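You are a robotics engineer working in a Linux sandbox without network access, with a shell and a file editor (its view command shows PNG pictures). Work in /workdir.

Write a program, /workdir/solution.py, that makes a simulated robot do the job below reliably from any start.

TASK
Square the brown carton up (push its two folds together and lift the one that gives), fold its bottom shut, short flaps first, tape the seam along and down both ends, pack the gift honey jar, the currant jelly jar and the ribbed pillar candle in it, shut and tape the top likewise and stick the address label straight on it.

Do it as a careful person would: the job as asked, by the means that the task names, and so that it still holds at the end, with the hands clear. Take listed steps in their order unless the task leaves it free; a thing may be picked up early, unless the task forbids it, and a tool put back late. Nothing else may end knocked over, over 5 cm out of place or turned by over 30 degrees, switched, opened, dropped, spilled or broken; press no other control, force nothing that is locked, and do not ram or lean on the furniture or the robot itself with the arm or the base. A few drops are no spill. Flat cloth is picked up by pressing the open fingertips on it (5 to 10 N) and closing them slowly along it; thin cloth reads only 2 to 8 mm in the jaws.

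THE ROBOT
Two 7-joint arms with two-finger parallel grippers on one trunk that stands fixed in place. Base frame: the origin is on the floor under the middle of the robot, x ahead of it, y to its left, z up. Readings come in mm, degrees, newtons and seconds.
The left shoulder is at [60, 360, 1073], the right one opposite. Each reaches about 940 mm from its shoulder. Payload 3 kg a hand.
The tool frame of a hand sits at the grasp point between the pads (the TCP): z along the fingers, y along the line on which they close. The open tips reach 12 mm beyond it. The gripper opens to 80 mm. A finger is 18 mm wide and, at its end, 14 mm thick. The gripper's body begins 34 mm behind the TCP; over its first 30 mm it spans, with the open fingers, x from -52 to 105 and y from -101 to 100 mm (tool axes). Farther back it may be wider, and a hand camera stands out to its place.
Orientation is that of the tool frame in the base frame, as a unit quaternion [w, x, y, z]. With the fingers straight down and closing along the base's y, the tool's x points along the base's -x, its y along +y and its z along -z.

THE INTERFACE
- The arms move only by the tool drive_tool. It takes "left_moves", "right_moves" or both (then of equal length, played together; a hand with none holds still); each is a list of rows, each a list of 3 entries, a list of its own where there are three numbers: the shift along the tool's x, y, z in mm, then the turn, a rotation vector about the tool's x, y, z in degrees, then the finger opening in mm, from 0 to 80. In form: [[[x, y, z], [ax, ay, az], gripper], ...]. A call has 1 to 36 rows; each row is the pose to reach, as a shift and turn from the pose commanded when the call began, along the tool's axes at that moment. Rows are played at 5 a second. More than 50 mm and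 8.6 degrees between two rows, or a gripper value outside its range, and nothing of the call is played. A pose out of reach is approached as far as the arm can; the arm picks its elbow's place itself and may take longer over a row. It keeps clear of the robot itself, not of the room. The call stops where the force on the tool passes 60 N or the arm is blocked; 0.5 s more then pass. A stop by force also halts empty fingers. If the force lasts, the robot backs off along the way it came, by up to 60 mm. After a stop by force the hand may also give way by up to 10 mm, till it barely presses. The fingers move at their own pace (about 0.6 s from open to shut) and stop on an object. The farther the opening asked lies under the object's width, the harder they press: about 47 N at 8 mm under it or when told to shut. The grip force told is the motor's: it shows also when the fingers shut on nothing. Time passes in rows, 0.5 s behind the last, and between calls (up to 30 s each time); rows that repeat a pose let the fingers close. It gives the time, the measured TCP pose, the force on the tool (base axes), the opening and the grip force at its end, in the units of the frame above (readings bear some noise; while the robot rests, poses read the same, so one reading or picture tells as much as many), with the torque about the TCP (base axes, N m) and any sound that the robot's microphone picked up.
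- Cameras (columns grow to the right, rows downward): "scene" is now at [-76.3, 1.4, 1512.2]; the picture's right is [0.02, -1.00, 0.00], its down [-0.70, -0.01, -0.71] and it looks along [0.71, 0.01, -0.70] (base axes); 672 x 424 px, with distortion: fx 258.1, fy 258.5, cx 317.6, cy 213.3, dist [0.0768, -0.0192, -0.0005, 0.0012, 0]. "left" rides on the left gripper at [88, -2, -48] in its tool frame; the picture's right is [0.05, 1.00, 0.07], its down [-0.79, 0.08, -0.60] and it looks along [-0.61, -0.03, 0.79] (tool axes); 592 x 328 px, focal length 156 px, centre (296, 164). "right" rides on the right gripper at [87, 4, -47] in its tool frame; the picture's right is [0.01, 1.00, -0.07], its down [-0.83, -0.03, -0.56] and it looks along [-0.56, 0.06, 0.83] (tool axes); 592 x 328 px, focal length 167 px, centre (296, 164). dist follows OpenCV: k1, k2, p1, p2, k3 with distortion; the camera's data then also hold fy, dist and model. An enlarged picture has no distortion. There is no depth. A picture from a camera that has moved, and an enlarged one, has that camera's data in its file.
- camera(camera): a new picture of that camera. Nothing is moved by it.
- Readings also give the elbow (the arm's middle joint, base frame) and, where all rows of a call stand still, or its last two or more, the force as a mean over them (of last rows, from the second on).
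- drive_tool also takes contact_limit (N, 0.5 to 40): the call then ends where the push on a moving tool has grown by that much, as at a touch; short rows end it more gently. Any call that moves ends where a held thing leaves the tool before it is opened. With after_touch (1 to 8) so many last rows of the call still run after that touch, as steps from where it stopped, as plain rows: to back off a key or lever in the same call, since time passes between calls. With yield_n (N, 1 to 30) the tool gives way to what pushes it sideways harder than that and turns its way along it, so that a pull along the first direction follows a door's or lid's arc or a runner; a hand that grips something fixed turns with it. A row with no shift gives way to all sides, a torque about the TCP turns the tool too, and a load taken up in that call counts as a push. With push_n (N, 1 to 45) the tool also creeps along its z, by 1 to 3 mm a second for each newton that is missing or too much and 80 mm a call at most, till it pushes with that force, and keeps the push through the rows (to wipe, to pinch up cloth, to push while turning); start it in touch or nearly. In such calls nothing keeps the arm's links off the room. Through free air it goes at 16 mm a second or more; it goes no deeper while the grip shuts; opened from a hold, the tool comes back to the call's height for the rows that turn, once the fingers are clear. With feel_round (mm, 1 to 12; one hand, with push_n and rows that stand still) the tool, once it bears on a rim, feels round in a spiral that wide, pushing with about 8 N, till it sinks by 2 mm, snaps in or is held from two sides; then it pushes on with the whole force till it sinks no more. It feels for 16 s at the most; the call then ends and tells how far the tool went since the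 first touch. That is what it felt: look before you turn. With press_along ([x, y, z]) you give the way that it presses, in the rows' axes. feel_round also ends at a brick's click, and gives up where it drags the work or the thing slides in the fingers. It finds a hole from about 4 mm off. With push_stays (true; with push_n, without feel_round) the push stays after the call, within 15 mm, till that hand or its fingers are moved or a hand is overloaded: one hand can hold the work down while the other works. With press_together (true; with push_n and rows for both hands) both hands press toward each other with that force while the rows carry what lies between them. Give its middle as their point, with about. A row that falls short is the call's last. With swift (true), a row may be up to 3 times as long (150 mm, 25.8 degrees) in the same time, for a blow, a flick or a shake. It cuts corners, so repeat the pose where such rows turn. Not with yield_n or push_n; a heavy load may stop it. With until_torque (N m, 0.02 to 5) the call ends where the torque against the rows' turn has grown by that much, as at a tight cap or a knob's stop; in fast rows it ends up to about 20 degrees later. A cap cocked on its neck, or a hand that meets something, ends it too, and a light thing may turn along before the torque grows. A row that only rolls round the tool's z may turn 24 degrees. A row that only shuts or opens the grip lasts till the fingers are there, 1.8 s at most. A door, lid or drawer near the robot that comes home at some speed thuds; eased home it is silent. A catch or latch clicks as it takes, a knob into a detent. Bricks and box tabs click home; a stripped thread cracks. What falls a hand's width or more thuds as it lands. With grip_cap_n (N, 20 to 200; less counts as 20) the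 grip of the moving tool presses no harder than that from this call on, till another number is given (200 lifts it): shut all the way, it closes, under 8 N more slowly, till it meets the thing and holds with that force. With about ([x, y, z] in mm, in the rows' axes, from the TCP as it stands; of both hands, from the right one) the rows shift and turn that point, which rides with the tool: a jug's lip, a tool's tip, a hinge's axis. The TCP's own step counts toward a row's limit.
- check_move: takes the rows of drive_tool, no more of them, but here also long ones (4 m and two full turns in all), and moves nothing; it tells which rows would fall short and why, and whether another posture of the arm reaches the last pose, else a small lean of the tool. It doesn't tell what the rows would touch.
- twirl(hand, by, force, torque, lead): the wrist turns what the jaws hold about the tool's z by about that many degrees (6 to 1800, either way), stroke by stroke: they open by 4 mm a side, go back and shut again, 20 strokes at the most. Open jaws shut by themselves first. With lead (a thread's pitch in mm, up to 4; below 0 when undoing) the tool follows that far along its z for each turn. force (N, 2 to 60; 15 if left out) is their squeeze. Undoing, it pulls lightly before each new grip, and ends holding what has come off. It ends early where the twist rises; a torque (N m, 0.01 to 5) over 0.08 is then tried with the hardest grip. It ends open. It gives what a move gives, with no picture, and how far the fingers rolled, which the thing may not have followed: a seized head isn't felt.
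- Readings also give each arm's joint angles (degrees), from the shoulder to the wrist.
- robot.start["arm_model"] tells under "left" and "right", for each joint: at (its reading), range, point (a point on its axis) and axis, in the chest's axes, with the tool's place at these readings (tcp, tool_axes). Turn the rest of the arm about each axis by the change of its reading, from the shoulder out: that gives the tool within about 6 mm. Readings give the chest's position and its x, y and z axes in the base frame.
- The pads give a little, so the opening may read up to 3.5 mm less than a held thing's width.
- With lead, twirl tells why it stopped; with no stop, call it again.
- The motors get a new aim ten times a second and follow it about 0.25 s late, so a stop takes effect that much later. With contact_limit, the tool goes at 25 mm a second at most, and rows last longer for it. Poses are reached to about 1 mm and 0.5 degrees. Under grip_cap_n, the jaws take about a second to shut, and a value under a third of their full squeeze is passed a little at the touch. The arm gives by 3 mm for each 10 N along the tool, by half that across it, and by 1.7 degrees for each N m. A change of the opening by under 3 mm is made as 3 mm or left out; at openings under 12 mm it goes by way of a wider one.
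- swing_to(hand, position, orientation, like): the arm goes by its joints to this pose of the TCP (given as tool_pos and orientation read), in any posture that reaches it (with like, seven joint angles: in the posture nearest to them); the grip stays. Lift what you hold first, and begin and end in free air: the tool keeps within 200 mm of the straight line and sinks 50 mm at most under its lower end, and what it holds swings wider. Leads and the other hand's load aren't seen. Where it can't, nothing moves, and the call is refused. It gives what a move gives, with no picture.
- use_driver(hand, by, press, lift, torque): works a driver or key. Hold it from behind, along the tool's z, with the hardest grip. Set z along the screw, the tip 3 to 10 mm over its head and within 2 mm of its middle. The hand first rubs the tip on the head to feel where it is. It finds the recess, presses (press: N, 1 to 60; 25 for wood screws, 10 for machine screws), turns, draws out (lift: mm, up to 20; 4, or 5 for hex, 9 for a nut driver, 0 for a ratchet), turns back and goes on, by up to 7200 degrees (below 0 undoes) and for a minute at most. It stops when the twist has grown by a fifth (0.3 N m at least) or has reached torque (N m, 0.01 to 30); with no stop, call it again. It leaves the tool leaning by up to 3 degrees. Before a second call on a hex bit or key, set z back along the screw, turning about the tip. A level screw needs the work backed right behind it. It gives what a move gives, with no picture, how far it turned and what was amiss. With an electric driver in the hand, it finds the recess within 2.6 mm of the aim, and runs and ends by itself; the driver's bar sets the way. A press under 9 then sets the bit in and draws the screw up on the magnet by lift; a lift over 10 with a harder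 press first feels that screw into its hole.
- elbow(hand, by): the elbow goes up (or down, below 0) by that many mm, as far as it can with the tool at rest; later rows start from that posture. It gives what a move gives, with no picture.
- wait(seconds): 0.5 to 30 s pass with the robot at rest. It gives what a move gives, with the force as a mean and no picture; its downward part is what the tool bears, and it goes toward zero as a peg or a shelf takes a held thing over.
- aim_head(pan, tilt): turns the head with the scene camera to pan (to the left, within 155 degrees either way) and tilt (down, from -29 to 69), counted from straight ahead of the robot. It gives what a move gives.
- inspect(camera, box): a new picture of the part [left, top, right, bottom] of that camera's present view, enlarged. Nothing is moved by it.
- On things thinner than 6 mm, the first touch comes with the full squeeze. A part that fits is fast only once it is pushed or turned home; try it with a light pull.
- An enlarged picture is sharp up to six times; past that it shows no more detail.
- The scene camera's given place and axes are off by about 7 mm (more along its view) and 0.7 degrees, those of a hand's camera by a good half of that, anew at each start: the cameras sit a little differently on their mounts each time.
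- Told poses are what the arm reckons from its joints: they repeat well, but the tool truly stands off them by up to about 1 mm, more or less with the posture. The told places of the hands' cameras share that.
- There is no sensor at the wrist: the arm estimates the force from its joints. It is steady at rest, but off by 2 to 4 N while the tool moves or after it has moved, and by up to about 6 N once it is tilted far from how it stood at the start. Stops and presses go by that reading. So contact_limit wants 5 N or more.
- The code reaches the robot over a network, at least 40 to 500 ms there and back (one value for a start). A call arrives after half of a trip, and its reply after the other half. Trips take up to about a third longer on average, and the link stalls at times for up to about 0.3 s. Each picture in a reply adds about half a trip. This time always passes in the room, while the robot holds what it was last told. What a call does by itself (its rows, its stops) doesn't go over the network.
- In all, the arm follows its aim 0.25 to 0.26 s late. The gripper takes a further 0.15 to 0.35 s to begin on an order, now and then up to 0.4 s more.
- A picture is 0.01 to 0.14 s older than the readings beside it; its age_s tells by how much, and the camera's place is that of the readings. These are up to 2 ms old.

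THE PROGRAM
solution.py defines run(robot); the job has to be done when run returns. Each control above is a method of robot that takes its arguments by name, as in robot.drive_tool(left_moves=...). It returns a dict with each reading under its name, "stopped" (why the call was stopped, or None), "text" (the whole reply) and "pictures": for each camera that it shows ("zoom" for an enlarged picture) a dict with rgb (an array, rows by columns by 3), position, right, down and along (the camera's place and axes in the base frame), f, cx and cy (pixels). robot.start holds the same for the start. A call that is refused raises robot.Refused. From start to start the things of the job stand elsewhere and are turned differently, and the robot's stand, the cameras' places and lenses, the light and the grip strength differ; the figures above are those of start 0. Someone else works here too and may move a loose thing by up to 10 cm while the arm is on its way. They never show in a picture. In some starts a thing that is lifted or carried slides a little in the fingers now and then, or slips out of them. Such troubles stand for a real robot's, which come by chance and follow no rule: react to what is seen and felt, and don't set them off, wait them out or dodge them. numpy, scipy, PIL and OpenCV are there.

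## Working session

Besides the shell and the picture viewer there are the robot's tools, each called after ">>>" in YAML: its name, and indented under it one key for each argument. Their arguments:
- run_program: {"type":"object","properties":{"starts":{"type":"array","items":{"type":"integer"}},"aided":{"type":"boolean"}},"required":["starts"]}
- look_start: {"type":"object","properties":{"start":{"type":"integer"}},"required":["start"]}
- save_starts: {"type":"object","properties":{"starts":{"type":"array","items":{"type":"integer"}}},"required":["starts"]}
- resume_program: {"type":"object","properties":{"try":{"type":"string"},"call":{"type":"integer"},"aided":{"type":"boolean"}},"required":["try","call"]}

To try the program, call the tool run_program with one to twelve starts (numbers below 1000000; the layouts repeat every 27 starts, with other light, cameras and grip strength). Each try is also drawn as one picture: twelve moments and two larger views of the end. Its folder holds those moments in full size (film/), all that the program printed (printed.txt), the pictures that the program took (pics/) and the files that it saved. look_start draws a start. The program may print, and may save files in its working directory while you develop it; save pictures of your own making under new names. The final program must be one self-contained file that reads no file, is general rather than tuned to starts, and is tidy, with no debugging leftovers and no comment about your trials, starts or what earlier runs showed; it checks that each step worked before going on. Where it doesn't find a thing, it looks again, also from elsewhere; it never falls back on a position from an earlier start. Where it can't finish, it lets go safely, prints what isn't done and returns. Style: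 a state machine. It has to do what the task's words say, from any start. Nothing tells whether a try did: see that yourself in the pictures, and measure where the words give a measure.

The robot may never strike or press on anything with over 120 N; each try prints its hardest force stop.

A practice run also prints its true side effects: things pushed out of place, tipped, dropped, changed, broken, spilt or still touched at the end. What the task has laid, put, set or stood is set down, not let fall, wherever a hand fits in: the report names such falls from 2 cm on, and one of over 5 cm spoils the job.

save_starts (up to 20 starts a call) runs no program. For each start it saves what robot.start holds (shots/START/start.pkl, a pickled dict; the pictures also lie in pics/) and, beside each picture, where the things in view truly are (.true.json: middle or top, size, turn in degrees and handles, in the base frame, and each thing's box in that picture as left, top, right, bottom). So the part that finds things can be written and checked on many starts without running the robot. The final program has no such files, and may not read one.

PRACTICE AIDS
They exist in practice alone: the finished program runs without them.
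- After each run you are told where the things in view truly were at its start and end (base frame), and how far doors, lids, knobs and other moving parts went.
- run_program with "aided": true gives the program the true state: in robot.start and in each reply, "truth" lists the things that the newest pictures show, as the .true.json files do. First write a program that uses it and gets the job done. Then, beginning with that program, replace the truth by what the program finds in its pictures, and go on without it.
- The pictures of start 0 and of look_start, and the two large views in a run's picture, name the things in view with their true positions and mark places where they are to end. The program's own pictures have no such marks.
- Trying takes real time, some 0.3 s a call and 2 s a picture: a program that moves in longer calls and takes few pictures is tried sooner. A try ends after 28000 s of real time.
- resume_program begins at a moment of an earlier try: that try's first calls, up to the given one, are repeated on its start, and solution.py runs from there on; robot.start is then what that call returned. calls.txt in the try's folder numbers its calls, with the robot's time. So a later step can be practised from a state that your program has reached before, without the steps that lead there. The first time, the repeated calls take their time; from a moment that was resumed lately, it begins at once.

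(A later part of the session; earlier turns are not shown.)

>>> resume_program:
  try: "156_start842571"
  call: 580
  aided: true

```text
start 842571: the program crashed; ended at 1220 s after 2 calls; force stops 0; side effects: parcel label is still touched; picture: runs/157_start842571/film.png
truly, at the start (base frame, mm): gift honey jar middle [807.0, 313.0, 765.0], turned -30.0 degrees; brown carton inside top [646.0, -42.0, 814.0], turned -86.0 degrees; currant jelly jar middle [709.0, 159.0, 765.0], turned -72.0 degrees; ribbed pillar candle middle [638.0, 315.0, 760.0], turned -141.0 degrees; address label middle [903.0, 125.0, 805.0], turned -94.0 degrees; brown carton back bottom flap middle [611.0, -205.0, 741.0], turned to 0.0 degrees (shut 90.0, open 0.0); brown carton back wall middle [699.0, -198.0, 741.0], turned to 178.0 degrees (shut 90.0, open 0.0); brown carton front bottom flap middle [599.0, -45.0, 732.0], turned to 0.0 degrees (shut 90.0, open 0.0); brown carton left bottom flap middle [601.0, -15.0, 739.0], turned to 0.0 degrees (shut 90.0, open 0.0); brown carton left wall middle [686.0, -9.0, 739.0], turned to 2.0 degrees (shut 90.0, open 0.0); brown carton back top flap middle [788.0, -192.0, 741.0], turned to 0.0 degrees (shut 90.0, open 0.0); brown carton front top flap middle [776.0, -32.0, 732.0], turned to 0.0 degrees (shut 90.0, open 0.0); brown carton left top flap middle [770.0, -3.0, 739.0], turned to 0.0 degrees (shut 90.0, open 0.0)
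truly, at the end (base frame, mm): brown carton middle [736.0, -80.0, 780.0], turned -29.0 degrees; address label middle [715.0, -118.0, 845.0], turned -119.0 degrees; brown carton front top flap middle [716.0, -115.0, 828.0], turned to 90.3 degrees (shut 90.0, open 0.0); brown carton left top flap middle [637.0, -116.0, 824.0], turned to 90.0 degrees (shut 90.0, open 0.0); brown carton right top flap middle [760.0, -188.0, 824.0], turned to 90.0 degrees (shut 90.0, open 0.0); brown carton back top flap middle [680.0, -189.0, 828.0], turned to 90.2 degrees (shut 90.0, open 0.0); brown carton left wall middle [601.0, -97.0, 780.0], turned to 88.3 degrees (shut 90.0, open 0.0); brown carton right wall middle [795.0, -207.0, 780.0], turned to 88.3 degrees (shut 90.0, open 0.0); brown carton back wall middle [660.0, -224.0, 780.0], turned to 91.7 degrees (shut 90.0, open 0.0); red tape gun middle [803.0, -438.0, 759.0], turned 8.0 degrees; label feeder middle [929.0, 123.0, 768.0], turned -94.0 degrees; carton leaflet middle [1112.0, -210.0, 863.0], turned -98.0 degrees
truly, parts that move: brown carton back bottom flap turns from 90 (shut) to 0 (open) degrees: 0 at the start, -5.9 to 90.3 on the way, 90 at the end; brown carton back wall turns from 90 (shut) to 0 (open) degrees: 178 at the start, 45 to 178 on the way, 91.7 at the end; brown carton front bottom flap turns from 90 (shut) to 0 (open) degrees: 0 at the start, -134.2 to 90.3 on the way, 90 at the end; brown carton left bottom flap turns from 90 (shut) to 0 (open) degrees: 0 at the start, -0.4 to 114.4 on the way, 89.7 at the end; brown carton left wall turns from 90 (shut) to 0 (open) degrees: 2 at the start, 2 to 135 on the way, 88.3 at the end; brown carton back top flap turns from 90 (shut) to 0 (open) degrees: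 0 at the start, -132 to 90.3 on the way, 90.2 at the end; brown carton front top flap turns from 90 (shut) to 0 (open) degrees: 0 at the start, -99.2 to 90.3 on the way, 90.3 at the end; brown carton left top flap turns from 90 (shut) to 0 (open) degrees: 0 at the start, -40.8 to 101 on the way, 90 at the end
Traceback (most recent call last):
  File "solution.py", line 9, in run
    show()
    ~~~~^^
  File "solution.py", line 8, in show
    print(*[c[k] for k in('left_tool_pos','left_force','right_tool_pos','right_force')],[(t['centre'],t['yaw'],t['tilt']) for t in (c['truth'] if isinstance(c['truth'],list) else c['truth']['things']) if 'address' in t['name']])
            ~^^^
KeyError: 'left_tool_pos'
```

```bash
cd /workdir/dev; cat src/*.py > ../solution.py; P=../runs/157_start842571/pics; python mont.py -c 3 -w 560 $(ls $P/*left.png | tail -3) $(ls $P/*right.png | tail -3) ../runs/156_start842571/pics/627_zoom.png
```

```text
/workdir/runs/157_start842571 (1680, 310) ['637_left.png', '638_right.png', '627_zoom.png']
```

View /tmp/m.png

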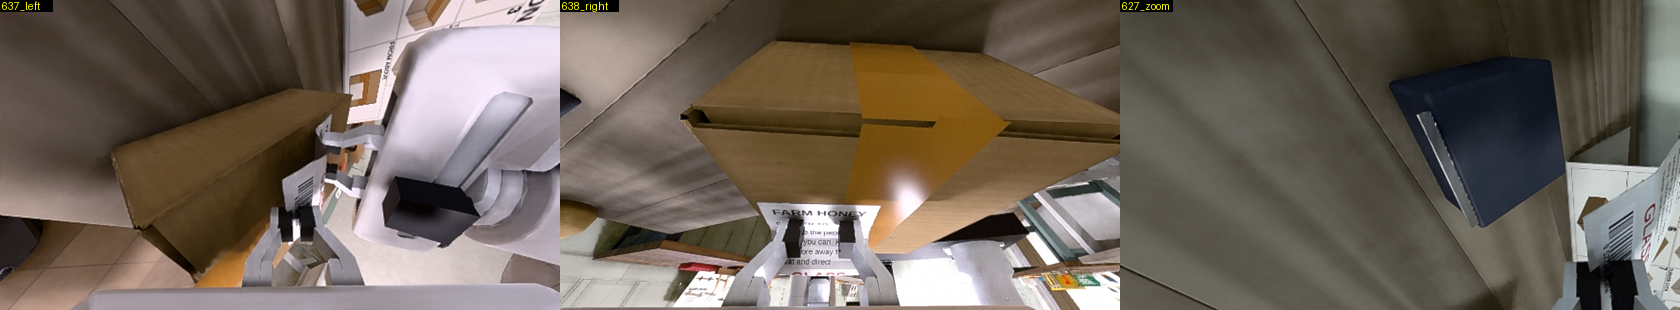

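```bash
cd /workdir; cmp solution.py runs/156_start712346/solution.py && echo "same as the tested build"; python -m py_compile solution.py && (cd dev; python lint.py 20); grep -nE "open\(|pickle|truth|json" solution.py; grep -E "^(import|from) " solution.py | tr '\n' ';'; wc -l solution.py
```

```text
same as the tested build
[]
import math;from collections import Counter;from contextlib import suppress;from dataclasses import dataclass, replace;from functools import cached_property, partial;from itertools import islice, product;import cv2;import numpy as np;from scipy import ndimage;from scipy.optimize import least_squares;from scipy.spatial.transform import Rotation;2765 solution.py
```

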